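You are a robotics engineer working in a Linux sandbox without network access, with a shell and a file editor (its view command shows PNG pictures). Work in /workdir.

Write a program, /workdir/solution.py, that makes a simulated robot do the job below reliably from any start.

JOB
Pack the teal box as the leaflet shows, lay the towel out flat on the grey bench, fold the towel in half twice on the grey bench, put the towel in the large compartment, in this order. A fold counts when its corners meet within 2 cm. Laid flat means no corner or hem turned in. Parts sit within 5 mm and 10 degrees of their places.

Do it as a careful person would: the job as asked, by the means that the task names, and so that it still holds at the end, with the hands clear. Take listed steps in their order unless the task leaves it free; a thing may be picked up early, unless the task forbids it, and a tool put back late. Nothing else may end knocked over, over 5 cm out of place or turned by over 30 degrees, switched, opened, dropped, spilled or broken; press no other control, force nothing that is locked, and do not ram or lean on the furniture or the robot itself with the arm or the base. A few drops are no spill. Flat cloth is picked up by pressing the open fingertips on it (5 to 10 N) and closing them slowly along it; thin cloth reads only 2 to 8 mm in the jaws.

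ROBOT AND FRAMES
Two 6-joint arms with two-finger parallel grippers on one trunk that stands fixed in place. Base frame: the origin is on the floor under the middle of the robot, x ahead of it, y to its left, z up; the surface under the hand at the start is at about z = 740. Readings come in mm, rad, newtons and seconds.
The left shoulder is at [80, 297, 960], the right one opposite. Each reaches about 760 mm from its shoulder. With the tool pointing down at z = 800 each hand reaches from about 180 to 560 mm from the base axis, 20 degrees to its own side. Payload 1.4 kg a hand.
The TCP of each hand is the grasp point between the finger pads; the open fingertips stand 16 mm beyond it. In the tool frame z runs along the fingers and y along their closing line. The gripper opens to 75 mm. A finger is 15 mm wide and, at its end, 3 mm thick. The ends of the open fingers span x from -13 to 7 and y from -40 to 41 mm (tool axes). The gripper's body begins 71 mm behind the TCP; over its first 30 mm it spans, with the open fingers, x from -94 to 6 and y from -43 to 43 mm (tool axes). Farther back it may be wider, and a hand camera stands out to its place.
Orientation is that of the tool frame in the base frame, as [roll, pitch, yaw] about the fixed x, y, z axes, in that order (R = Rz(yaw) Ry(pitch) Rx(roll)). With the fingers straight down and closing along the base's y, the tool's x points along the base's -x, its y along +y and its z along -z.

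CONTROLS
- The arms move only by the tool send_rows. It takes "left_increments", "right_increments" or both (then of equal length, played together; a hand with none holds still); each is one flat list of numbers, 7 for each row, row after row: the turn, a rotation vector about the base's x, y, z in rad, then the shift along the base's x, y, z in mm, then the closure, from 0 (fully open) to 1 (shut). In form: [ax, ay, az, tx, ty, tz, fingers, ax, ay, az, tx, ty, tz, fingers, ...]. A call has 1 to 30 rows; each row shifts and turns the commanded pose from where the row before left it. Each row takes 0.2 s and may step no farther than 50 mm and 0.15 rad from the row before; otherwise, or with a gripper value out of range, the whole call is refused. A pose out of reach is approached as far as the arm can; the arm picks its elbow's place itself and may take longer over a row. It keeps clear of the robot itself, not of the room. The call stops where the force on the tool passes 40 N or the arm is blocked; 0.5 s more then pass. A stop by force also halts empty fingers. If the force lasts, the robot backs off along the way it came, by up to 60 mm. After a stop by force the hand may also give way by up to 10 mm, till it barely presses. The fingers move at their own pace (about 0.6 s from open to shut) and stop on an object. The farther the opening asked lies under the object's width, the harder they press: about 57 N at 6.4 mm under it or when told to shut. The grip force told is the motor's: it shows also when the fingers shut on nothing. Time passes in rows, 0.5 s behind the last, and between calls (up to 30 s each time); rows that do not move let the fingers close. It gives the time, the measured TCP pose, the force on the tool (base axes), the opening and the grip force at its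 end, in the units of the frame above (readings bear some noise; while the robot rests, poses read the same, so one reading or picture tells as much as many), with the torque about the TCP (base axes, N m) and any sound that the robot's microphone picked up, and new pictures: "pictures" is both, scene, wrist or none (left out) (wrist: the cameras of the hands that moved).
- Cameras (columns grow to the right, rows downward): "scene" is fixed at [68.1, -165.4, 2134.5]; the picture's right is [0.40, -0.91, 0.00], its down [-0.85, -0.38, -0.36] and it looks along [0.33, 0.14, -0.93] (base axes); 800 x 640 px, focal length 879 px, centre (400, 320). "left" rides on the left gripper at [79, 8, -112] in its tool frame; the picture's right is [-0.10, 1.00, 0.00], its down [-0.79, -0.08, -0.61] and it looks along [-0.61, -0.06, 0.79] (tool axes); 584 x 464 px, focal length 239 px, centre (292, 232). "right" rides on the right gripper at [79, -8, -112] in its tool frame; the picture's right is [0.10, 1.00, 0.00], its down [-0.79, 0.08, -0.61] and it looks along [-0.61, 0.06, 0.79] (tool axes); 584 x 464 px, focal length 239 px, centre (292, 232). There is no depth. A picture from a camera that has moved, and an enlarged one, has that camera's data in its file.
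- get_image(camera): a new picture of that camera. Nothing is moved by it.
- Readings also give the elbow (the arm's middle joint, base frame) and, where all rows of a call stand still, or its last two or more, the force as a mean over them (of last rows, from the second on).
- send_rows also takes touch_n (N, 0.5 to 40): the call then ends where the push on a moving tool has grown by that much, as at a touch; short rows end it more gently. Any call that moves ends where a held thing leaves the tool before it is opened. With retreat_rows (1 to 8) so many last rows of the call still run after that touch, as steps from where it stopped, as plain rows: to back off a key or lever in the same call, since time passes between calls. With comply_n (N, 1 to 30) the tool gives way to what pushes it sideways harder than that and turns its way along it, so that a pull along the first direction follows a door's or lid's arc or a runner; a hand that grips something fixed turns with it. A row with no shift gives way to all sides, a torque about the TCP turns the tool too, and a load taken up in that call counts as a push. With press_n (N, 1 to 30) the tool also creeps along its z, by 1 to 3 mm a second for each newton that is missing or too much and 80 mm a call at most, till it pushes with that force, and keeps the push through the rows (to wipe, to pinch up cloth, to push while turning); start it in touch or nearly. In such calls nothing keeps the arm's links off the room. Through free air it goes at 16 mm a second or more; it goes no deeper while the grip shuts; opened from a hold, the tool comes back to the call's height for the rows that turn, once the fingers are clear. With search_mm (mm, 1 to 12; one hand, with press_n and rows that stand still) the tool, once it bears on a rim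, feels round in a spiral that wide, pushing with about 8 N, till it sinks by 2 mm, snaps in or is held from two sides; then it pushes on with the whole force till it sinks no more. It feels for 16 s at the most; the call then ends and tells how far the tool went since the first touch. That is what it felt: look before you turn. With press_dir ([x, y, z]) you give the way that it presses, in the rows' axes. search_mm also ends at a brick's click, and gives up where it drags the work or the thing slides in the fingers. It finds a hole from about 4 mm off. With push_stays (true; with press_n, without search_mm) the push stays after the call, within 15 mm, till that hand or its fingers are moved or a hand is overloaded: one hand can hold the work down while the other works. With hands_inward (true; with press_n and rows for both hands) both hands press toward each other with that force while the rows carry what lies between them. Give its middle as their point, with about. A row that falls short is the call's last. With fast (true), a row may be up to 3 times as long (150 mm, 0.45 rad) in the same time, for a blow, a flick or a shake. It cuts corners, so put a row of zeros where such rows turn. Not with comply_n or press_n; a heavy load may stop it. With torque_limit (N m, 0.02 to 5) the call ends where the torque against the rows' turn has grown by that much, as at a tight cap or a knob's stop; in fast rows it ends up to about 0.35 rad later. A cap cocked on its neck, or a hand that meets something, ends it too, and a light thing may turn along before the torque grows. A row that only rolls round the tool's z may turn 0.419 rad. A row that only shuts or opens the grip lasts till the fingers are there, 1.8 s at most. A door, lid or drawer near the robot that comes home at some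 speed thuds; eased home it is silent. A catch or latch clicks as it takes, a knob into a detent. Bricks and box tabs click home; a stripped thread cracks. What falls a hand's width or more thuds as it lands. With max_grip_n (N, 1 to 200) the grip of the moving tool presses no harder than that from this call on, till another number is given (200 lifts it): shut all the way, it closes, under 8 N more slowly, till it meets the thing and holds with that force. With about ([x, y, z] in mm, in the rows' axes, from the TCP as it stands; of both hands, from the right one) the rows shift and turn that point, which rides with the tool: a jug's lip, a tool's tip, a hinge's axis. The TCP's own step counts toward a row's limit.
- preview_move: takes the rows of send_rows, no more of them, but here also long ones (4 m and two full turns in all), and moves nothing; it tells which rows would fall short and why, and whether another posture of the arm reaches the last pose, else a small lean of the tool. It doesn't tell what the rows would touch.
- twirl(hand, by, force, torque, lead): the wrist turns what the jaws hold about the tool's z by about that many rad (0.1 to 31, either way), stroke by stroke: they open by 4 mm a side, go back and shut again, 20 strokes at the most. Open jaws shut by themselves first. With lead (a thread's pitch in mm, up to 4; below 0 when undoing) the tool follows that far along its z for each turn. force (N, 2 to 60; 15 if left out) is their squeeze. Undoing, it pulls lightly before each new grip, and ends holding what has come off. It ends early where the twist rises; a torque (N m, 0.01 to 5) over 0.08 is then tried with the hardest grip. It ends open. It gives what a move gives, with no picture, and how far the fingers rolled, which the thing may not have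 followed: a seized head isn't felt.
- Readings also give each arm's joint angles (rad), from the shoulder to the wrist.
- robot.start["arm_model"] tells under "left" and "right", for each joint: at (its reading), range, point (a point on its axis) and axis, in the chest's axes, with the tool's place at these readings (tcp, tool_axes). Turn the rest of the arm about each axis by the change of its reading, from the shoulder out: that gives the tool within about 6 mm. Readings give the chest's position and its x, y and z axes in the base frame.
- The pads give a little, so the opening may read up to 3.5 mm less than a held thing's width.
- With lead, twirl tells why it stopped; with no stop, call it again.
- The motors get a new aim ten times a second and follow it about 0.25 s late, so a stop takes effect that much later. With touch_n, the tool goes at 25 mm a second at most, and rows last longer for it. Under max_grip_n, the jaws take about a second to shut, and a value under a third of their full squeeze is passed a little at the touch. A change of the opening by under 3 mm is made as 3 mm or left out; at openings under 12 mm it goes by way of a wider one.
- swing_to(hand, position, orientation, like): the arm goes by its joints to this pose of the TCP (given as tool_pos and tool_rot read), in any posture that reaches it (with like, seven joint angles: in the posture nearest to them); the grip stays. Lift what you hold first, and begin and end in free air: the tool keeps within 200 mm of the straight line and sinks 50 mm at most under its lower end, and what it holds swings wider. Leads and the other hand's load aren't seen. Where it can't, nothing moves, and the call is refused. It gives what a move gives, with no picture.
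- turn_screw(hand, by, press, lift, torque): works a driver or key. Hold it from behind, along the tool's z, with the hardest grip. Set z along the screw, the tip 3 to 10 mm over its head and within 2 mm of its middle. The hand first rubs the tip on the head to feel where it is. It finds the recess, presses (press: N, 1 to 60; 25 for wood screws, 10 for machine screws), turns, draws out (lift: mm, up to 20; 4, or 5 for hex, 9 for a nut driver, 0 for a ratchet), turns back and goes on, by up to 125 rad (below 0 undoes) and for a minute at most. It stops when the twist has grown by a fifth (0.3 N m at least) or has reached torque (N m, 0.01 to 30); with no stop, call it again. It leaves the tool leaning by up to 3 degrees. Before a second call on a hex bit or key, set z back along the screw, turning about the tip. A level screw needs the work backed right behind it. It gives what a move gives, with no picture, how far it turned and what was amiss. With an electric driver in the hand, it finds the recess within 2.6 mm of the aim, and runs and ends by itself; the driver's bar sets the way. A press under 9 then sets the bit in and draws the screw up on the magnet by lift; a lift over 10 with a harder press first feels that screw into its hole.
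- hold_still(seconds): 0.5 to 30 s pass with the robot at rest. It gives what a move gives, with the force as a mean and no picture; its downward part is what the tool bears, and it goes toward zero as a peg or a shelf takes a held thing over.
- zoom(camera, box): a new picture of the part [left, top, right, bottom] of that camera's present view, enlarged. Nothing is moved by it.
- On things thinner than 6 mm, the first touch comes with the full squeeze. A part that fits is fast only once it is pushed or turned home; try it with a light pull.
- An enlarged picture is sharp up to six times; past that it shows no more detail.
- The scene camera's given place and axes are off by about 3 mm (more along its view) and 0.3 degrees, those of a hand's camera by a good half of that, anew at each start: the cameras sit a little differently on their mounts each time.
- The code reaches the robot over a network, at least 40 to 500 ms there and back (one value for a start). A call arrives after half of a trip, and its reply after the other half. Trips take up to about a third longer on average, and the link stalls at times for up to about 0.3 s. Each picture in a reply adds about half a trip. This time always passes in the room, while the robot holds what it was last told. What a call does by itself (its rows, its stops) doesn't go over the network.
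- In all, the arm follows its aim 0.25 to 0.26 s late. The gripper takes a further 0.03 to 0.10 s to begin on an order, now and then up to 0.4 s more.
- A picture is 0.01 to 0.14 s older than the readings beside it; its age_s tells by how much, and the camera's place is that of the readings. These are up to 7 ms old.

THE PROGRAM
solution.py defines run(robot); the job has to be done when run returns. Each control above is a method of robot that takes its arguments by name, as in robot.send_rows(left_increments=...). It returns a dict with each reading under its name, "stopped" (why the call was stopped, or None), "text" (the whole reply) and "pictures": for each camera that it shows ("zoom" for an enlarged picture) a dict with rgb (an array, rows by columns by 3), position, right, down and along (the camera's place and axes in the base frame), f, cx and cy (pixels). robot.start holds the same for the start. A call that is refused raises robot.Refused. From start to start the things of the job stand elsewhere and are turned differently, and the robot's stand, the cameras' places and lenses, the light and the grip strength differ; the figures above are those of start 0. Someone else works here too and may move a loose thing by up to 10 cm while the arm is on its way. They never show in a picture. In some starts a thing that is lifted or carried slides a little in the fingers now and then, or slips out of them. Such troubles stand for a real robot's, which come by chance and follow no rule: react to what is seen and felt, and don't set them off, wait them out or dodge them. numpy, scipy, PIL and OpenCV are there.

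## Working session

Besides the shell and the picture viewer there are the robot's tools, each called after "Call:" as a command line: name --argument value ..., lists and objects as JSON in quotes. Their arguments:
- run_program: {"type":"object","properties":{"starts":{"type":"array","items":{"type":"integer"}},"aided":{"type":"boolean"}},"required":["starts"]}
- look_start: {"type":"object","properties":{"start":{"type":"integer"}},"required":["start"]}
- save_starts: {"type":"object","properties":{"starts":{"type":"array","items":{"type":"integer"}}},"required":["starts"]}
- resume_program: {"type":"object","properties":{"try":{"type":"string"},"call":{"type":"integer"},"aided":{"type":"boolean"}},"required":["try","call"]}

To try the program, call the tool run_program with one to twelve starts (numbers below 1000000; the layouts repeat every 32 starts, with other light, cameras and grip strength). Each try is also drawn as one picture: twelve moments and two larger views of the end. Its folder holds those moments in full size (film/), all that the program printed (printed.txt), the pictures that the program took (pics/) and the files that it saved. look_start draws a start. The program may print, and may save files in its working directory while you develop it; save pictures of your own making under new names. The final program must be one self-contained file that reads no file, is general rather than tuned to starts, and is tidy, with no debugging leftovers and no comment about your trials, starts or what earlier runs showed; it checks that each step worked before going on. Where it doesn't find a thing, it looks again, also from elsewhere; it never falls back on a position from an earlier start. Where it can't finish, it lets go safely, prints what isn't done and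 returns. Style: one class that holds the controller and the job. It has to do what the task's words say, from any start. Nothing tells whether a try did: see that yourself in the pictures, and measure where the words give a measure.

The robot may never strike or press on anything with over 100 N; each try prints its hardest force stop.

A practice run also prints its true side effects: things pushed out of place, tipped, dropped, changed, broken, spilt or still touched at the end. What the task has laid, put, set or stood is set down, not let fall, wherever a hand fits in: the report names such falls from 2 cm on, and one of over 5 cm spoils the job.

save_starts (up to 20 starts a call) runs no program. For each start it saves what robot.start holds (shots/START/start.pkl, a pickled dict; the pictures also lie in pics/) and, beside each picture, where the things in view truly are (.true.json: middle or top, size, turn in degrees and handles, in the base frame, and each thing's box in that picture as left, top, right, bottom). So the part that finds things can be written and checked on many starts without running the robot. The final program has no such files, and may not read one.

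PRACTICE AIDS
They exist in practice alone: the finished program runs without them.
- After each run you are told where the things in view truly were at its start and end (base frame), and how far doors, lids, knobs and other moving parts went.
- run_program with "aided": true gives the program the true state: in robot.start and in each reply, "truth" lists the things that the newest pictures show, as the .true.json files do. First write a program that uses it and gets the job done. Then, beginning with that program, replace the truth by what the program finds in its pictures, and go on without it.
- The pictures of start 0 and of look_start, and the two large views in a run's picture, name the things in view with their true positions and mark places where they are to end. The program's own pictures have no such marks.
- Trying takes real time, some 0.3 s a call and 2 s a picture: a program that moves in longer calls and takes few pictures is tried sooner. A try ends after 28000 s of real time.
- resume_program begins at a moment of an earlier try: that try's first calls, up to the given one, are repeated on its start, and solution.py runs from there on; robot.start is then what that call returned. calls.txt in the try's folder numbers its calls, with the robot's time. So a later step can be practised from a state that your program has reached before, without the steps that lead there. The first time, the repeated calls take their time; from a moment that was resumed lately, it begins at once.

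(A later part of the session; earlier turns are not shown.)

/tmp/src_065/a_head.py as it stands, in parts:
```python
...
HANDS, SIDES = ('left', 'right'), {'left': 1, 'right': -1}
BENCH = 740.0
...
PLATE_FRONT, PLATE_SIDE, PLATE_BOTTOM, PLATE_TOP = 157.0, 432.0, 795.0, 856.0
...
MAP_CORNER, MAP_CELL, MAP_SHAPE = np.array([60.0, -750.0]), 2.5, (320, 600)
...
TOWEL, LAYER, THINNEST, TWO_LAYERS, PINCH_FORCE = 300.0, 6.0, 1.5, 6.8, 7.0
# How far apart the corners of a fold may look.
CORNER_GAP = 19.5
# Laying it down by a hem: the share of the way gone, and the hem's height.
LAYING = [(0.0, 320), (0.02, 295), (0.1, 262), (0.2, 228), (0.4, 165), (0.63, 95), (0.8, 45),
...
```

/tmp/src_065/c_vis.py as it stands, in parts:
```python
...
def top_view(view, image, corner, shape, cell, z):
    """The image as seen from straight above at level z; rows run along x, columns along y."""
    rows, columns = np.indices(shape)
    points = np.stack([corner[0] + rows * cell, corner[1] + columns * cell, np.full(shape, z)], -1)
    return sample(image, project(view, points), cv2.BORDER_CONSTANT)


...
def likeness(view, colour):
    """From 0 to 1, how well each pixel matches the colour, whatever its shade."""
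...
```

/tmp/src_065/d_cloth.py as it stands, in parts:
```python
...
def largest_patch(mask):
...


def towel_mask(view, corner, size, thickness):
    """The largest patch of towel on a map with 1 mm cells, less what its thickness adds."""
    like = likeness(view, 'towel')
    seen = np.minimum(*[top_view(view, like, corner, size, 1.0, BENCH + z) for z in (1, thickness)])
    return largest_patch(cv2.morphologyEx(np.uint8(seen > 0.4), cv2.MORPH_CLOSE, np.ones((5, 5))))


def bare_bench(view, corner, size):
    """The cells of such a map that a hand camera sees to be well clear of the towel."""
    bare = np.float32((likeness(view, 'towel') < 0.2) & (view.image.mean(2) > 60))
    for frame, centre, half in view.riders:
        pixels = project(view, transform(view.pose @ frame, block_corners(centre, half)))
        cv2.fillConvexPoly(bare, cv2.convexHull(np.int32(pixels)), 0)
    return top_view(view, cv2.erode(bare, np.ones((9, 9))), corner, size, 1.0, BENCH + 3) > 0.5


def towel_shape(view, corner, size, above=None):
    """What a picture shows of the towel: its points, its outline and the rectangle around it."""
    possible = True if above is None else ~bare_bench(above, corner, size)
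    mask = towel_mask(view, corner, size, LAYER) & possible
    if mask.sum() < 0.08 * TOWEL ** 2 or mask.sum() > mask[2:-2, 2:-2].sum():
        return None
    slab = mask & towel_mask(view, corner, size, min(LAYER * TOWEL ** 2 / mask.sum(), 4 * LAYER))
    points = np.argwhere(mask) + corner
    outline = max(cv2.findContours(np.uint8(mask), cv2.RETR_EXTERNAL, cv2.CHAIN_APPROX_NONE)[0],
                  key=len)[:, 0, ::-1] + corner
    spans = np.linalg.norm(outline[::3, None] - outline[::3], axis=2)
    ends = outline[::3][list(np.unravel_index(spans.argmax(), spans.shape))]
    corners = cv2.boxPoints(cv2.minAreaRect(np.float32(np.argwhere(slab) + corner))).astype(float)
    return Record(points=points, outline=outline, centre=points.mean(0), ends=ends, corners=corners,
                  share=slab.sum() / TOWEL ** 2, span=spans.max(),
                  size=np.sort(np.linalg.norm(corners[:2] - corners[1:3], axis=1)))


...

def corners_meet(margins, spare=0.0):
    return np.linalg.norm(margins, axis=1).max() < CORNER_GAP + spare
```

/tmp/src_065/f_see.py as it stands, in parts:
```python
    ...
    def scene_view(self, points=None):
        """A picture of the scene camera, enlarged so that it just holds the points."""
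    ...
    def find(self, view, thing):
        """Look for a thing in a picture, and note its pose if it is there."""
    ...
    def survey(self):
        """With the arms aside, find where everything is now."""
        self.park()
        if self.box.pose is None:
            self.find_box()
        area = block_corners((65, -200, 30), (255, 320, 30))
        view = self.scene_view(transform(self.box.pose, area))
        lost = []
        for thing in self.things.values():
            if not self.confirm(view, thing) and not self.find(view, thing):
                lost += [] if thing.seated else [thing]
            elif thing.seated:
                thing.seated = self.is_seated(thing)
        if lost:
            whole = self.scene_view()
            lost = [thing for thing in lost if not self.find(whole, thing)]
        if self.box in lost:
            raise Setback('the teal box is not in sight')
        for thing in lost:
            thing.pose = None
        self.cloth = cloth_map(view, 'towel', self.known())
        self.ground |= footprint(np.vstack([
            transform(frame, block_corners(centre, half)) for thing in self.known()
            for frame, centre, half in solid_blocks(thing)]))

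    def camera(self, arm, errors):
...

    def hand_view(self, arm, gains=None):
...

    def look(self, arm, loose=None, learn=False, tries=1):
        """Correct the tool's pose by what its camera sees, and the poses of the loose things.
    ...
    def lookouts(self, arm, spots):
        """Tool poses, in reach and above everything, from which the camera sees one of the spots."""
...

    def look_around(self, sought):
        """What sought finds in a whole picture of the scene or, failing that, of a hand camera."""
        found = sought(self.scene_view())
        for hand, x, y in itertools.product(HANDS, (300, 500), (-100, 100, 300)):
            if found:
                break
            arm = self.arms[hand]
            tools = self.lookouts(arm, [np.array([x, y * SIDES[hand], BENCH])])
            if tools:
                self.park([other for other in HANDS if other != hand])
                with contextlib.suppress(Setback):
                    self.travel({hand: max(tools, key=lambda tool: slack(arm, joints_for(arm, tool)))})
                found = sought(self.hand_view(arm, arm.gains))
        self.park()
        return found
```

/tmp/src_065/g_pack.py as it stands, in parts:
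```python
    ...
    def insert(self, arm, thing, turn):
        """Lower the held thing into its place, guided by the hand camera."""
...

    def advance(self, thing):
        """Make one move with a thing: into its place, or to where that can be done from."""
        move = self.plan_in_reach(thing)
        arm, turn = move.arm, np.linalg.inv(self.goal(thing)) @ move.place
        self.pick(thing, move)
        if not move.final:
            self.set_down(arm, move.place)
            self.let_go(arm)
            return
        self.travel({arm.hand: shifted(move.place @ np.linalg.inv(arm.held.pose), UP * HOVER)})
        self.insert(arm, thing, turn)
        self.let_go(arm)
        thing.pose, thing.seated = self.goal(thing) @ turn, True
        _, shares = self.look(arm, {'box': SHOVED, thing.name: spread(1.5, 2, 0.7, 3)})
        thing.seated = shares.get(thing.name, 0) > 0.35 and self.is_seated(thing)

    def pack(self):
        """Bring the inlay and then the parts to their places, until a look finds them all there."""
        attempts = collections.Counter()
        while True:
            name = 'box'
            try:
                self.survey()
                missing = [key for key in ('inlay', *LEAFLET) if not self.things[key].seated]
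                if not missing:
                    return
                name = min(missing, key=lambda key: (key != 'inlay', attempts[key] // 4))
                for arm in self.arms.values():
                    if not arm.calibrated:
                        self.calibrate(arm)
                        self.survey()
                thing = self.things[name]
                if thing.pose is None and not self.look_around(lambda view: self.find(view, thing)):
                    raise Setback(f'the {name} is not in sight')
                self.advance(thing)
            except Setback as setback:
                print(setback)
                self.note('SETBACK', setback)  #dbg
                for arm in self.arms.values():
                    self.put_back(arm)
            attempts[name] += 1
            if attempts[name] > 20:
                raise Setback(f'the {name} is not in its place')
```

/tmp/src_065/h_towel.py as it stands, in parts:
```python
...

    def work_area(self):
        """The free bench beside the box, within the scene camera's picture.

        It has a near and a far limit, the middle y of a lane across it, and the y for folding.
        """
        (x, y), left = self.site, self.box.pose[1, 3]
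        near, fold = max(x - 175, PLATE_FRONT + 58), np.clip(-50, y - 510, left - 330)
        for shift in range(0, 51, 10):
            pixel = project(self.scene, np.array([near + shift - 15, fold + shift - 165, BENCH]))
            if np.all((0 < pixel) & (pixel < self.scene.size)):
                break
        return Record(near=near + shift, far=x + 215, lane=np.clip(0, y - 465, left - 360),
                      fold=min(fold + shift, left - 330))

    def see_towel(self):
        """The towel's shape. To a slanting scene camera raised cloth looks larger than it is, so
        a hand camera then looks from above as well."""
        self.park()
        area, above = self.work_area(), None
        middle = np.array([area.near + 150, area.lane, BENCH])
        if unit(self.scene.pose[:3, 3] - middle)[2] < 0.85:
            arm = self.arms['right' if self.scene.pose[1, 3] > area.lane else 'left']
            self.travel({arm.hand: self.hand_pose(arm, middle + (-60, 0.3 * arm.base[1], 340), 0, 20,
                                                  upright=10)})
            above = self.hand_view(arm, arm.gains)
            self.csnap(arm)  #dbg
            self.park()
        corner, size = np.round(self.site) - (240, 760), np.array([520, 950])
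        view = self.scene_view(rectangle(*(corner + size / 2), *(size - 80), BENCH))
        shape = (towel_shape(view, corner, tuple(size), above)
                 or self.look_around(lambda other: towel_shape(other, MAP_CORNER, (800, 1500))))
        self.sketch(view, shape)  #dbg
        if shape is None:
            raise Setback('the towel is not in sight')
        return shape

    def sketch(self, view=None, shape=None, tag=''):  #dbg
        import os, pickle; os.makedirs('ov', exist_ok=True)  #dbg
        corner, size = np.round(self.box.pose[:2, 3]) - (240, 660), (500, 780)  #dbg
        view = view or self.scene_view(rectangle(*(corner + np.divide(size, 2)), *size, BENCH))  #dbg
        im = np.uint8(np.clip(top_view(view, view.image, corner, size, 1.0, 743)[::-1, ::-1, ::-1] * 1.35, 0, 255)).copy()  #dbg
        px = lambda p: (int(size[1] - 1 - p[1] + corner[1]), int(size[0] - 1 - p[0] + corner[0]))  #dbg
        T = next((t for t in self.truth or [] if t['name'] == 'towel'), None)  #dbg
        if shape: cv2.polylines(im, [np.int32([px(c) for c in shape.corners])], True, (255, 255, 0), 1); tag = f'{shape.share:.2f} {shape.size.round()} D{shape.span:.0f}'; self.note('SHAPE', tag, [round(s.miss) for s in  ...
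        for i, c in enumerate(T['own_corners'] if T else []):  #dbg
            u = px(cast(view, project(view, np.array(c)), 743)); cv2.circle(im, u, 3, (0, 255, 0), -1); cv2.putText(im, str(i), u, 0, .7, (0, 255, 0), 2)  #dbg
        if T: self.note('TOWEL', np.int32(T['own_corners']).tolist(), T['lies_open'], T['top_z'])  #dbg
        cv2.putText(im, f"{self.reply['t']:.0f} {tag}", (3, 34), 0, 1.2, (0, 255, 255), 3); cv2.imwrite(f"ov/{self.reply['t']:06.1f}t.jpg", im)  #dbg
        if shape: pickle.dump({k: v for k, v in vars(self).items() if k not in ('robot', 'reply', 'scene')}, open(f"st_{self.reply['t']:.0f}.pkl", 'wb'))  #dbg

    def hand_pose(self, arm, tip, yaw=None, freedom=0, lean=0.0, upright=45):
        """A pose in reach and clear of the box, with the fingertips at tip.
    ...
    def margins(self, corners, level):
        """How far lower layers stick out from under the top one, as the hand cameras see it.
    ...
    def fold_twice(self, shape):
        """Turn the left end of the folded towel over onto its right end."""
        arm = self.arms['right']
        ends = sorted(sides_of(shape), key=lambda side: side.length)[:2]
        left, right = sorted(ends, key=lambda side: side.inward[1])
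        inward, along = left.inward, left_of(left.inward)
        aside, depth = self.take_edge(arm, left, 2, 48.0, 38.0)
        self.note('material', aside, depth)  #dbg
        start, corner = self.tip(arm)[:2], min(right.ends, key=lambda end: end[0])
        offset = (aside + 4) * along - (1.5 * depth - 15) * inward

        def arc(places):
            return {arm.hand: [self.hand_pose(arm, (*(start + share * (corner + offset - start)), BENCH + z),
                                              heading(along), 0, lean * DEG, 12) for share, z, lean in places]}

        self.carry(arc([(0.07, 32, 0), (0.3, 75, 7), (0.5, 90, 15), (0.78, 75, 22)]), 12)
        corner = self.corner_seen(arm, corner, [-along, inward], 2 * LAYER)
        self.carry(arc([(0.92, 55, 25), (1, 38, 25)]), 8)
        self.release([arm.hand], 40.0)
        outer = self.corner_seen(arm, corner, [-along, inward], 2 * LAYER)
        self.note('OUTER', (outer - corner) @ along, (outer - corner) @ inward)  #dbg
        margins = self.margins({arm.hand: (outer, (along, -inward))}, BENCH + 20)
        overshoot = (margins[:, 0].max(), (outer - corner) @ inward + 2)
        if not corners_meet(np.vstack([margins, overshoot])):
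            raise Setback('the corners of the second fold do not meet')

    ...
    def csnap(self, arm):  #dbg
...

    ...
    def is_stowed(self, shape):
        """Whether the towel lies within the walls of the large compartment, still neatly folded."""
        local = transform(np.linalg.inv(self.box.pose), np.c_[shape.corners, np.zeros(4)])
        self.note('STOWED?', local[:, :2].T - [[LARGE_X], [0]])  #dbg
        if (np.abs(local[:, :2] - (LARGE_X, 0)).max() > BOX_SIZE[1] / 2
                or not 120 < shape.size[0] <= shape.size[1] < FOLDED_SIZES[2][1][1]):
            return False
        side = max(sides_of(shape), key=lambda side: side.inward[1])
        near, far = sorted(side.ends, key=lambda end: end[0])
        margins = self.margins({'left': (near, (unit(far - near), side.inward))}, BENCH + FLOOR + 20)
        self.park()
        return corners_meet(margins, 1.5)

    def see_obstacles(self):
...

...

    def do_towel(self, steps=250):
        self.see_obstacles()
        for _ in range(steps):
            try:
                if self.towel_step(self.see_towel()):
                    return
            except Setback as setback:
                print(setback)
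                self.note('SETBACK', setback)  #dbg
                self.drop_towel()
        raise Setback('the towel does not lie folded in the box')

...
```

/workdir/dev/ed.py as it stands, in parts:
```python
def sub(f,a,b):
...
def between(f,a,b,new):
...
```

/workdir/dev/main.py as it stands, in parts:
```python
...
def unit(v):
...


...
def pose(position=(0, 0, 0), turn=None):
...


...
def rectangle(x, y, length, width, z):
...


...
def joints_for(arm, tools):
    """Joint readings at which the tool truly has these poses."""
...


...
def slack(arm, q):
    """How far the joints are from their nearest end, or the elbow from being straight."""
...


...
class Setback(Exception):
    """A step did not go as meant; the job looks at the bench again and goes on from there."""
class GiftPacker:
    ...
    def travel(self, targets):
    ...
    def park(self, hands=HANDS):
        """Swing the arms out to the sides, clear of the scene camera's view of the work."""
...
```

View /workdir/dev/t.jpg

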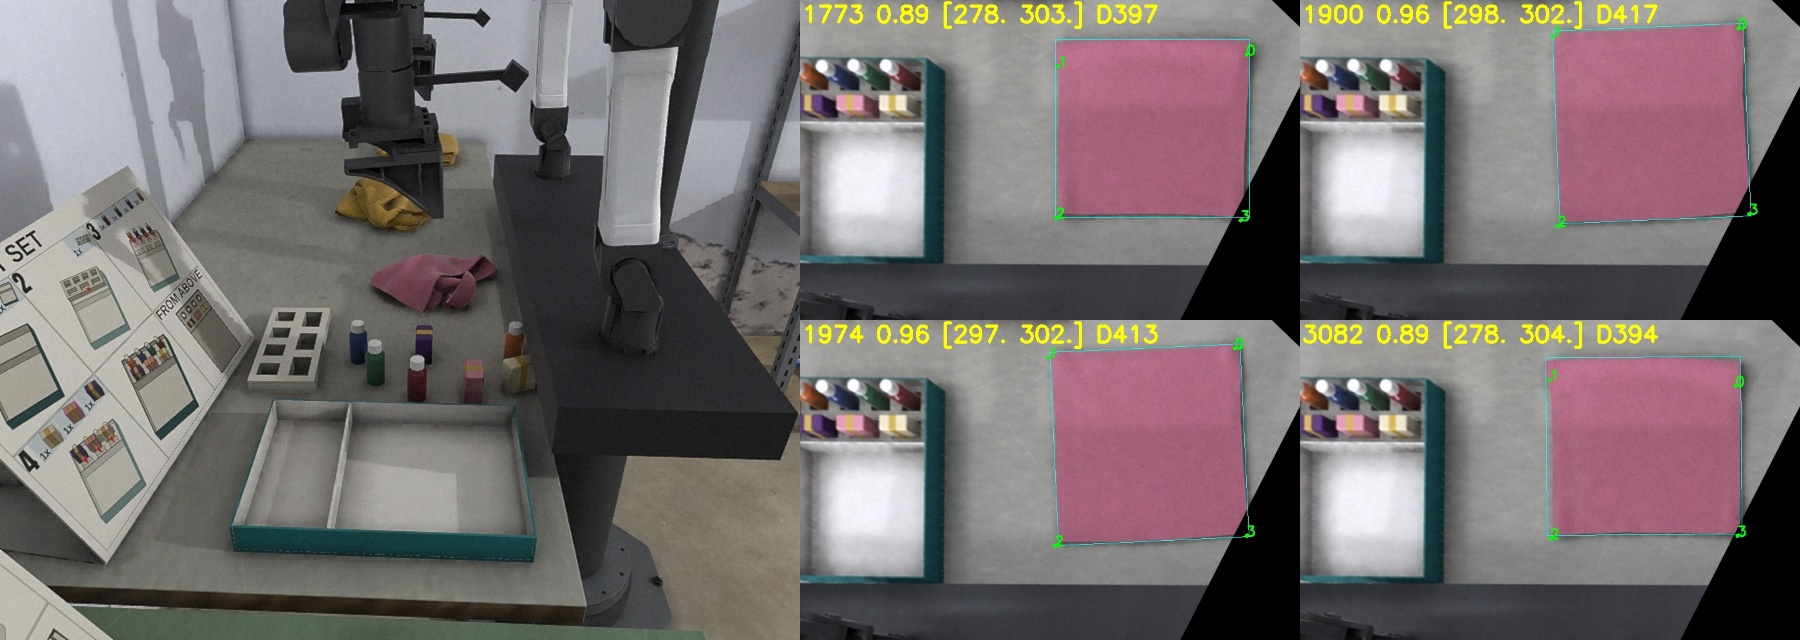

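```bash
cd /workdir && cat > /tmp/e.py <<'EOF'
import sys; sys.path.insert(0,'/workdir/dev')
from ed import *
f='h_towel.py'
between(f,"    def work_area(self):","    def sketch(self",'''    def work_area(self):
        """The free bench beside the box: its near and far limit, the middle y of a lane across it
        and the y at which the towel is laid out and folded."""
        (x, y), left = self.site, self.box.pose[1, 3]
        return Record(near=max(x - 175, PLATE_FRONT + 58), far=x + 215,
                      lane=np.clip(0, y - 465, left - 360), fold=np.clip(-50, y - 510, left - 330))

    def view_from(self, arm, tip):
        """A picture of the hand camera with the fingers pointing down at this place."""
        self.travel({arm.hand: self.hand_pose(arm, tip, 0, 20, upright=10)})
        view = self.hand_view(arm, arm.gains)
        self.csnap(arm)  #dbg
        self.park()
        return view

    def see_towel(self):
        """The towel's shape. A hand camera adds what lies outside the scene camera's picture, and
        takes away what raised cloth seems to cover where that camera looks at a slant."""
        self.park()
        area, corner, size = self.work_area(), np.round(self.site) - (240, 760), (520, 950)
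        view = self.scene_view(rectangle(*(corner + np.divide(size, 2)), 440, 870, BENCH))
        middle, added, bare = np.array([area.near + 150, area.lane, BENCH]), False, False
        if unit(self.scene.pose[:3, 3] - middle)[2] < 0.85:
            arm = self.arms['right' if self.scene.pose[1, 3] > area.lane else 'left']
            above = self.view_from(arm, middle + (-60, 0.3 * arm.base[1], 340))
            bare = bare_bench(above, corner, size)
        outside = out_of_sight(view, corner, size)
        cut = np.argwhere(towel_mask(view, corner, size, LAYER) & outside) + corner
        if len(cut):
            x, y = np.clip(cut.mean(0), (area.near + 20, -250), (area.far - 100, 250))
            above = self.view_from(self.arms[HANDS[int(y < 0)]], (x + 35, y, BENCH + 190))
            added = outside & towel_mask(above, corner, size, LAYER)
        shape = (towel_shape(view, corner, size, added, bare)
                 or self.look_around(lambda other: towel_shape(other, MAP_CORNER, (800, 1500))))
        self.sketch(view, shape)  #dbg
        if shape is None:
            raise Setback('the towel is not in sight')
        return shape

''')
between('d_cloth.py',"def towel_mask(view","def bare_bench",'''def towel_mask(view, corner, size, thickness, added=False):
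    """The largest patch of towel on a map with 1 mm cells, less what its thickness adds."""
    like = likeness(view, 'towel')
    seen = np.minimum(*[top_view(view, like, corner, size, 1.0, BENCH + z) for z in (1, thickness)])
    seen = np.uint8((seen > 0.4) | added)
    return largest_patch(cv2.morphologyEx(seen, cv2.MORPH_CLOSE, np.ones((5, 5))))


def out_of_sight(view, corner, size):
    """The cells of such a map that lie at or beyond the picture's border."""
    inside = top_view(view, np.ones(view.image.shape[:2], np.float32), corner, size, 1.0, BENCH)
    return cv2.erode(inside, np.ones((21, 21))) < 0.5


''')
between('d_cloth.py',"def towel_shape(view","    points = np.argwhere(mask) + corner",'''def towel_shape(view, corner, size, added=False, bare=False):
    """What a picture shows of the towel: its points, its outline and the rectangle around it."""
    mask = towel_mask(view, corner, size, LAYER, added) & np.logical_not(bare)
    if mask.sum() < 0.07 * TOWEL ** 2 or mask.sum() > mask[2:-2, 2:-2].sum():
        return None
    thickness = min(LAYER * TOWEL ** 2 / mask.sum(), 4 * LAYER)
    slab = mask & towel_mask(view, corner, size, thickness, added)
''')
between('d_cloth.py',"def corners_meet",None,'''def corners_meet(offsets):
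    return np.linalg.norm(offsets, axis=1).max() < CORNER_GAP
''')
sub(f,"corners_meet(margins, 1.5)","corners_meet(margins)")
between(f,"        overshoot = (margins[:, 0].max()","            raise Setback('the corners of the second fold",'''        aside = max(margins[:, 0].max(), (corner - outer) @ along + 3)
        beyond = (outer - corner) @ inward
        hidden_corners = [(aside, beyond + 2), (aside, margins[:, 1].max() - max(beyond, 0) + 3)]
        if not corners_meet(np.vstack([margins, hidden_corners])):
''')
between(f,"    def do_towel(self","            try:",'''    def do_towel(self):
        self.see_obstacles()
        while self.reply['t'] < PATIENCE:
''')
sub('a_head.py',"# How far apart the corners of a fold may look.\nCORNER_GAP = 19.5\n","# How far apart the corners of a fold may look, and the time at which the towel is given up.\nCORNER_GAP, PATIENCE = 19.5, 4800.0\n")
# hand-camera search when the scene camera misleads
between('f_see.py',"    def look_around(self, sought):","        for hand, x, y in",'''    def look_around(self, sought, by_hand=False):
        """What sought finds in a whole picture of the scene or, failing that, of a hand camera."""
        found = None if by_hand else sought(self.scene_view())
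''')
sub('g_pack.py',"                thing.pose = None\n                raise Setback(f'the {thing.name} is not where it was')","                thing.pose = None\n                self.tries[thing.name] += 1\n                raise Setback(f'the {thing.name} is not where it was')")
sub('g_pack.py','''                thing = self.things[name]
                if thing.pose is None and not self.look_around(lambda view: self.find(view, thing)):
                    raise Setback(f'the {name} is not in sight')
                self.advance(thing)
''','''                self.seek(self.things[name])
                self.advance(self.things[name])
''')
sub('g_pack.py',"    def advance(self, thing):",'''    def seek(self, thing):
        """Look for a thing that is lost, or that twice was not where the scene camera showed it."""
        misled = self.tries[thing.name] > 1
        if misled:
            thing.pose, self.tries[thing.name] = None, 0
        if thing.pose is None and not self.look_around(lambda view: self.find(view, thing), misled):
            raise Setback(f'the {thing.name} is not in sight')

    def advance(self, thing):''')
EOF
python /tmp/e.py && ./final.sh | tail -4; sed -n 42,87p src/g_pack.py; sed -n '/^def detect_part/,/^def cloth_map/p' src/c_vis.py
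```

```text
unused ['_', '__init__']
undefined ['Record', 'collections', 'contextlib', 'cv2', 'itertools', 'np', 'reason', 'setback']
self.? set()
2091 lines; long: [(254, 102), (891, 102), (897, 102), (1142, 103), (1267, 104), (1312, 103), (1315, 101), (1330, 105), (1337, 103), (1368, 103), (1402, 101), (1408, 116), (1425, 103), (1429, 104), (1432, 103), (1467, 109), (1480, 101), (1556, 101), (1706, 102), (1715, 102), (1770, 105), (1791, 103), (1792, 106), (1802, 103), (1813, 108), (1821, 102), (1874, 109), (1954, 103), (1966, 108), (1972, 104), (1986, 109), (1987, 111), (2010, 101), (2030, 101)]
    def plan(self, thing, barred):
        """The first move of the cheapest way to bring a thing to its place.

        The first states are the thing's pose and, as the closing fingers turn a soap square to
        them, poses a little askew from it. The goal follows, then places to regrasp from.
        """
        options = grasps(thing.kind)
        heights = height_map(self.known(), self.cloth, thing)
        maps = [(heights, 1.0, np.inf), (grown(heights, 2.5), 1.0, 8.0),
                (grown(heights, 7.5), 2.5, 1.5)]
        skews = np.array([0, 12, -12, 24, -24] if thing.kind == 'soap' else [0]) * DEG
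        for effort, limit in enumerate((5, 20, np.inf)):
            states = [nudged(thing.pose, np.r_[UP * skew, 0, 0, 0]) for skew in skews]
            states += [self.goal(thing)] + (self.relays(thing, heights, effort == 1) if effort else [])
            costs, twins = (np.concatenate(part, 1) for part in zip(*(
                grasp_costs(arm, states, thing.kind, options, maps, SPARE)
                for arm in self.arms.values())))
            costs[:len(skews)] += [[5 * abs(skew) + 3 * self.tries[thing.name, skew]] for skew in skews]
            for state, column in barred:
                costs[state, column] = np.inf
            total, route = cheapest_route(costs, np.tile([3 + g.cost for g in options], 2), len(skews))
            self.note('plan', thing.name, len(states), total - 3, route and [(HANDS[c // len(options)], int(c % len(options)), int(a), states[b][:3, 3].round().tolist(), round(heading(states[b][:, 0]) / DEG)) for c, a, b in route])  #dbg
            if total - 3 < limit:
                column, source, state = route[0]
                grasp = options[column % len(options)]
                before = np.linalg.inv(states[source]) @ twins[source, column]
                return Record(arm=self.arms[HANDS[column // len(options)]], key=(source, column),
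                              skew=np.r_[UP * skews[source], 0, 0, 0], grasp=before @ grasp.tool,
                              width=grasp.width, final=state == len(skews),
                              place=twins[state, column] @ np.linalg.inv(before))
        raise Setback(f'no hand reaches the {thing.name}')

    def plan_in_reach(self, thing):
        """A move that the robot's own preview accepts as well."""
        barred = set()
        while True:
            move = self.plan(thing, barred)
            margin = np.array([-6, 0, -3]) * (len(barred) < 16)
            target = nudged(thing.pose, move.skew) @ move.grasp
            above = shifted(target, lift_of(target))
            path = self.route(move.arm, above)
            path = path[::max(len(path) // 8, 1)] + [above, target, shifted(target, margin)]
            if self.feasible(move.arm, path):
                return move
            barred.add(move.key)

def detect_part(view, thing, support):
    """Score and pose of the best match of a bottle or soap; support(x, y) is the level there."""
    body = likeness(view, thing.name)
    mark = likeness(view, 'white' if thing.kind == 'bottle' else 'gold')
    solid = cv2.morphologyEx(np.uint8(body > 0.5), cv2.MORPH_OPEN, np.ones((3, 3), np.uint8))
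    count, _, stats, centres = cv2.connectedComponentsWithStats(
        cv2.dilate(solid, np.ones((7, 7), np.uint8)))
    best = (0.0, None)
    for i in 1 + np.argsort(-stats[1:, 4])[:12]:
        spot = cast(view, centres[i], BENCH + 25)
        level = support(*spot[:2])
        if level is None:
            continue
        radius = int(46 * view.focal / np.linalg.norm(spot - view.pose[:3, 3]))
        low = np.maximum(stats[i, :2] - radius, 0)
        window = np.s_[low[1]:stats[i, 1] + stats[i, 3] + radius,
                       low[0]:stats[i, 0] + stats[i, 2] + radius]
        for way in resting_poses(thing.kind):
            masks = part_pattern(view, thing.kind, shifted(way, (*spot[:2], level)), radius)
            inside, marked, around = (
                cv2.filter2D(image[window], -1, mask, borderType=cv2.BORDER_CONSTANT)
                for image, mask in zip((body, mark, body), masks))
            if thing.kind == 'bottle':
                scores = (inside - around) * (0.75 + 0.25 * marked)
            else:
                scores = (inside - 0.7 * around) * (0.3 + 0.7 * marked)
            scores -= 0.1 * (way[2, 2] < 0.5)
            if scores.max() > best[0]:
                pixel = np.unravel_index(np.argmax(scores), scores.shape)[::-1] + low
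                best = (scores.max(), pose(cast(view, pixel, level + way[2, 3]), way[:3, :3]))
    return best


def cloth_map(view, colour, things):
```

```bash
cd /workdir && cat > /tmp/e.py <<'EOF'
import sys; sys.path.insert(0,'/workdir/dev')
from ed import *
between('f_see.py',"    def look_around(self, sought",None,'''    def look_around(self, sought, first=0):
        """What sought finds in a whole picture of the scene or, failing that, of a hand camera.

        The scene is view 0; the search begins with the view given as first.
        """
        found = None if first else sought(self.scene_view())
        stations = collections.deque(itertools.product(HANDS, (300, 500), (-100, 100, 300)))
        stations.rotate(-first)
        for hand, x, y in stations:
            if found:
                break
            arm = self.arms[hand]
            tools = self.lookouts(arm, [np.array([x, y * SIDES[hand], BENCH])])
            if tools:
                self.park([other for other in HANDS if other != hand])
                easiest = max(tools, key=lambda tool: slack(arm, joints_for(arm, tool)))
                with contextlib.suppress(Setback):
                    self.travel({hand: easiest})
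                found = sought(self.hand_view(arm, arm.gains))
        self.park()
        return found
''')
between('g_pack.py',"    def seek(self, thing):","    def advance(self, thing):",'''    def seek(self, thing):
        """Look for a thing that is lost; from elsewhere if it twice was not where it seemed."""
        first = max(self.tries[thing.name] - 1, 0)
        if first:
            thing.pose = None
        if thing.pose is None and not self.look_around(lambda view: self.find(view, thing), first):
            raise Setback(f'the {thing.name} is not in sight')

''')
EOF
python /tmp/e.py; for f in src/*.py; do awk -v f=$f '!/#dbg/ && length($0)>100 {print f":"NR":"$0; getline; print "     +"$0}' $f; done | sed 's/^src.//'
```

```text
b_geom.py:186:    """Tool poses that take the fingertips straight from start to end while the joints turn evenly."""
     +    tips = np.linspace(transform(start, TIP), transform(end, TIP), count + 1)
d_plan.py:97:            cost += np.where((points[..., 2] - heights_at(heights, points)).min(1) < lowest, price, 0)
     +        costs[where[0][keep], j, where[1][keep]] = cost
d_plan.py:103:    """The moves (column, from, to) to the goal from any state before it; costs is state by column."""
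     +    totals, routes = np.full(len(costs), np.inf), {state: [] for state in range(goal)}
f_see.py:19:        return [thing for thing in self.things.values() if thing.pose is not None and thing is not but]
     +
f_see.py:147:        spreads = [loose.get(thing.name, spread(0.01, 0.15, 0.4, 0.01) if thing.kind in ('box', 'inlay')
     +                             else spread(0.3, 1.5, 0.7, 0.5)) for thing in things]
f_see.py:211:        ride(view, [(frame, centre, np.add(half, 1.5)) for frame, centre, half in solid_blocks(thing)])
     +
f_see.py:214:        """Tool poses, in reach and above everything, from which the camera sees one of the spots."""
     +        found, far = [], 450 if self.box.pose is None else self.box.pose[0, 3] + 150
f_see.py:229:            posed = Record(**{**vars(arm), 'q': joints_for(arm, tool), 'command': joints_for(arm, tool)})
     +            slopes = jacobian(lambda errors: self.camera(posed, errors), arm.errors)
f_see.py:236:            return np.sum((np.abs(slopes[:, 0]) < 1.1) & (-0.9 < slopes[:, 1]) & (slopes[:, 1] < -0.15)
     +                          & (np.linalg.norm(marks - view.pose[:3, 3], axis=1) < 450))
g_pack.py:32:        body = np.array(list(itertools.product(*(np.linspace(-h, h, 2 + int(h / 9)) for h in half))))
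     +        taken = np.where(self.ground, grown(heights, 12), np.inf)
g_pack.py:38:                if heights_at(taken if state[2, 3] < BENCH + half.max() + 1 and self.support(*state[:2, 3]) == BENCH
     +                              else heights, transform(state, body)).max()
g_pack.py:55:            states += [self.goal(thing)] + (self.relays(thing, heights, effort == 1) if effort else [])
     +            costs, twins = (np.concatenate(part, 1) for part in zip(*(
g_pack.py:59:            costs[:len(skews)] += [[5 * abs(skew) + 3 * self.tries[thing.name, skew]] for skew in skews]
     +            for state, column in barred:
g_pack.py:62:            total, route = cheapest_route(costs, np.tile([3 + g.cost for g in options], 2), len(skews))
     +            self.note('plan', thing.name, len(states), total - 3, route and [(HANDS[c // len(options)], int(c % len(options)), int(a), states[b][:3, 3].round().tolist(), round(heading(states[b][:, 0]) / DEG)) for c, a, b in route])  #dbg
g_pack.py:98:            if shares.get(thing.name, 0) < 0.3 + share / 3 or np.linalg.norm(gap(thing.pose, meant)[3:]) > 9:
     +                thing.pose = None
g_pack.py:112:        arm.held = Record(thing=thing, pose=seat, expected=seat, width=arm.width, doubt=JUST_GRIPPED,
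     +                          home=self.tool(arm) @ seat, first=seat)
g_pack.py:192:                       + line(shifted(tool, lift_of(tool) * 0.3), shifted(tool, lift_of(tool)), 15)})
     +
h_towel.py:108:        found = points[(points @ outward.sum(0)).argsort()[-4:]].mean(0) if len(points) > 80 else None
     +        im = cv2.resize(np.uint8(np.clip(view.image[:, :, ::-1] * 1.3, 0, 255)), None, fx=1, fy=1)  #dbg
h_towel.py:121:        """Press the fingertips down and slide the hands while the fingers go through the openings."""
     +        step = np.divide(slide, len(openings))
h_towel.py:177:        self.take_corners({hand: (end, [-side.inward, sign * along], 4 * side.inward - 15 * sign * along,
     +                                  lined_up(side.inward, 0), freedom)
h_towel.py:198:        way = self.hem_way(span, y, [((start + x) / 2, BENCH + 220), (x, BENCH + 320)], turns, freedom)
     +        self.carry({hand: [shifted(self.tool(self.arms[hand]), UP * 45), *way[hand]] for hand in way}, 25)
h_towel.py:209:        self.move({hand: line(tool, shifted(tool, lift_of(tool)), 12) for hand, tool in tools.items()})
     +
h_towel.py:220:                x, y = np.clip((x, y), (area.near + 80, area.lane - 190), (area.far - 130, area.lane + 190))
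     +                if len(holding) == 1 and z > BENCH + 160:
h_towel.py:228:            self.release([hand for hand, arm in self.arms.items() if arm.opening == 0] or HANDS, 50.0)
     +
h_towel.py:281:        ways = [(min(area.far - 5, HIGH_REACH), area.near + 12), (nearest, min(nearest + 360, area.far - 5))]
     +        if left_of(inward) @ np.subtract(*map(self.tip, self.arms.values()))[:2] < 0:
h_towel.py:367:        ends = {hand: (corner, (inward, -SIDES[hand] * along)) for hand, corner in zip(HANDS, corners)}
     +        if not corners_meet(self.margins(ends, BENCH + 2 * LAYER)):
h_towel.py:379:        self.travel({arm.hand: self.hand_pose(arm, (*(near + 40 * along), BENCH + 75), heading(along), 40)})
     +        corner = self.corner_seen(arm, near, [-along, -side.inward], thickness)
h_towel.py:385:        touch = self.pinch({arm.hand: tool}, thickness + 4, side.inward * (34 - 4 * layers))[0] - corner
     +        return touch @ along, touch @ side.inward + opening / 2
h_towel.py:400:            return {arm.hand: [self.hand_pose(arm, (*(start + share * (corner + offset - start)), BENCH + z),
     +                                              heading(along), 0, lean * DEG, 12) for share, z, lean in places]}
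h_towel.py:426:        way = [self.hand_pose(arm, here + (*(ahead * side.inward), z), heading(left_of(side.inward)))
     +               for ahead, z in ((0, 35), (-20, 75))]
h_towel.py:452:        margins = self.margins({'left': (near, (unit(far - near), side.inward))}, BENCH + FLOOR + 20)
     +        self.park()
```

```bash
cd /workdir && sed -n 21,41p src/g_pack.py; sed -n 187,193p src/g_pack.py; sed -n 94,98p src/d_plan.py; sed -n 145,149p src/f_see.py; sed -n 326,334p src/h_towel.py;  sed -n 386,416p src/h_towel.py; sed -n 460,500p src/h_towel.py; grep -n "\.first\|\.home" src/*.py | cut -c1-120
```

```text
    def relays(self, thing, heights, upright):
        """Free places to set a thing down on the way, so as to take a better hold of it."""
        half = np.array(SIZES[thing.kind]) / 2
        if thing is self.inlay:
            ways = [level_pose(0, 0, half[2], yaw * DEG) for yaw in range(0, 360, 30)]
            states = [self.box.pose @ level_pose(DIVIDER_X, side * 84, BOX_SIZE[2] + half[2], yaw)
                      for side in (-1, 1) for yaw in (-np.pi / 2, np.pi / 2)]
        else:
            ways = [way for way in resting_poses(thing.kind) if way[2, 2] > 0.5 or not upright]
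            states = [self.box.pose @ shifted(way, (LARGE_X + x, y, FLOOR))
                      for way in ways for x in (-40, 30) for y in (-40, 40)]
        body = np.array(list(itertools.product(*(np.linspace(-h, h, 2 + int(h / 9)) for h in half))))
        taken = np.where(self.ground, grown(heights, 12), np.inf)
        spots = np.argwhere(taken[::14, ::14] <= BENCH) * 14 * MAP_CELL + MAP_CORNER
        states += [shifted(way, (x, y, BENCH)) for way in ways for x, y in spots
                   if x > PLATE_FRONT + 80]
        return [state for state in states
                if heights_at(taken if state[2, 3] < BENCH + half.max() + 1 and self.support(*state[:2, 3]) == BENCH
                              else heights, transform(state, body)).max()
                <= transform(state, body)[:, 2].min() + 1]

        if arm.opening < arm.width - 3:
            self.set_fingers({arm.hand: arm.width + 11}, 2)
        tool = self.tool(arm)
        if tool[2, 3] < TRAVEL_HEIGHT - 40:
            self.move({arm.hand: line(tool, shifted(tool, lift_of(tool) * 0.3), 6)
                       + line(shifted(tool, lift_of(tool) * 0.3), shifted(tool, lift_of(tool)), 15)})

        ahead = np.where(by_plate, points[..., 0] - arm.errors[6] - PLATE_FRONT, np.inf).min(1)
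        cost += np.where(ahead < 0, np.inf, np.clip(2 - ahead / 12, 0, 2))
        for heights, lowest, price in maps:
            cost += np.where((points[..., 2] - heights_at(heights, points)).min(1) < lowest, price, 0)
        costs[where[0][keep], j, where[1][keep]] = cost
        doubt = slopes @ arm.doubt @ slopes.T + spread(0.3, 0.3, 1.0, 0.8)
        things = self.known(arm.held and arm.held.thing)
        spreads = [loose.get(thing.name, spread(0.01, 0.15, 0.4, 0.01) if thing.kind in ('box', 'inlay')
                             else spread(0.3, 1.5, 0.7, 0.5)) for thing in things]
        for tries in (tries, tries + 8):
            self.lay_triangle(shape)
        else:
            self.note('ACT', 'draw')  #dbg
            self.draw_out(shape)

    def margins(self, corners, level):
        """How far lower layers stick out from under the top one, as the hand cameras see it.

        Each hand has a corner and the two directions that lead into the cloth from it.
        return touch @ along, touch @ side.inward + opening / 2

    def fold_twice(self, shape):
        """Turn the left end of the folded towel over onto its right end."""
        arm = self.arms['right']
        ends = sorted(sides_of(shape), key=lambda side: side.length)[:2]
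        left, right = sorted(ends, key=lambda side: side.inward[1])
        inward, along = left.inward, left_of(left.inward)
        aside, depth = self.take_edge(arm, left, 2, 48.0, 38.0)
        self.note('material', aside, depth)  #dbg
        start, corner = self.tip(arm)[:2], min(right.ends, key=lambda end: end[0])
        offset = (aside + 4) * along - (1.5 * depth - 15) * inward

        def arc(places):
            return {arm.hand: [self.hand_pose(arm, (*(start + share * (corner + offset - start)), BENCH + z),
                                              heading(along), 0, lean * DEG, 12) for share, z, lean in places]}

        self.carry(arc([(0.07, 32, 0), (0.3, 75, 7), (0.5, 90, 15), (0.78, 75, 22)]), 12)
        corner = self.corner_seen(arm, corner, [-along, inward], 2 * LAYER)
        self.carry(arc([(0.92, 55, 25), (1, 38, 25)]), 8)
        self.release([arm.hand], 40.0)
        outer = self.corner_seen(arm, corner, [-along, inward], 2 * LAYER)
        self.note('OUTER', (outer - corner) @ along, (outer - corner) @ inward)  #dbg
        margins = self.margins({arm.hand: (outer, (along, -inward))}, BENCH + 20)
        aside = max(margins[:, 0].max(), (corner - outer) @ along + 3)
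        beyond = (outer - corner) @ inward
        hidden_corners = [(aside, beyond + 2), (aside, margins[:, 1].max() - max(beyond, 0) + 3)]
        if not corners_meet(np.vstack([margins, hidden_corners])):
            raise Setback('the corners of the second fold do not meet')

    def stow(self, shape):
    def towel_step(self, shape):
        """Take the step that is due by the looks of the towel; returns whether none is left."""
        if self.folds in (2, 3):
            self.see_obstacles()
        if is_folded(shape, 0) and shape.share > 0.95 - 0.005 * self.tries['open']:
            self.folds = 0
        elif self.folds == 3 and self.is_stowed(shape):
            return True
        elif self.folds not in (1, 2) or not is_folded(shape, self.folds):
            self.folds = None
        self.tries[self.folds] += 1
        self.note('STEP', self.folds, dict(self.tries))  #dbg
        if self.in_box(shape.centre) or self.folds is not None and self.tries[self.folds] > 3:
            self.draw_out(shape)
        elif self.folds is None:
            self.spread_out(shape)
        else:
            (self.fold_once, self.fold_twice, self.stow)[self.folds](shape)
            self.folds += 1
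        return False

    def do_towel(self):
        self.see_obstacles()
        while self.reply['t'] < PATIENCE:
            try:
                if self.towel_step(self.see_towel()):
                    return
            except Setback as setback:
                print(setback)
                self.note('SETBACK', setback)  #dbg
                self.drop_towel()
        raise Setback('the towel does not lie folded in the box')

    # ------------------------------------------------------------ the whole job

    def work(self):
        steps = [('packing the box', self.pack), ('folding and stowing the towel', self.do_towel),
                 ('the last check of the box', self.pack)]
        try:
            for arm in self.arms.values():
                self.anchor(arm)
src/d_plan.py:121:    swivel = gap(held.home @ np.linalg.inv(held.first) @ held.pose, held.home)[:3]
src/d_plan.py:123:    frame = nudged(held.home, np.r_[excess, 0, 0, 0])
src/d_plan.py:125:    before, after = (transform(state, corners)[:, 2].min() for state in (held.home, frame))
```

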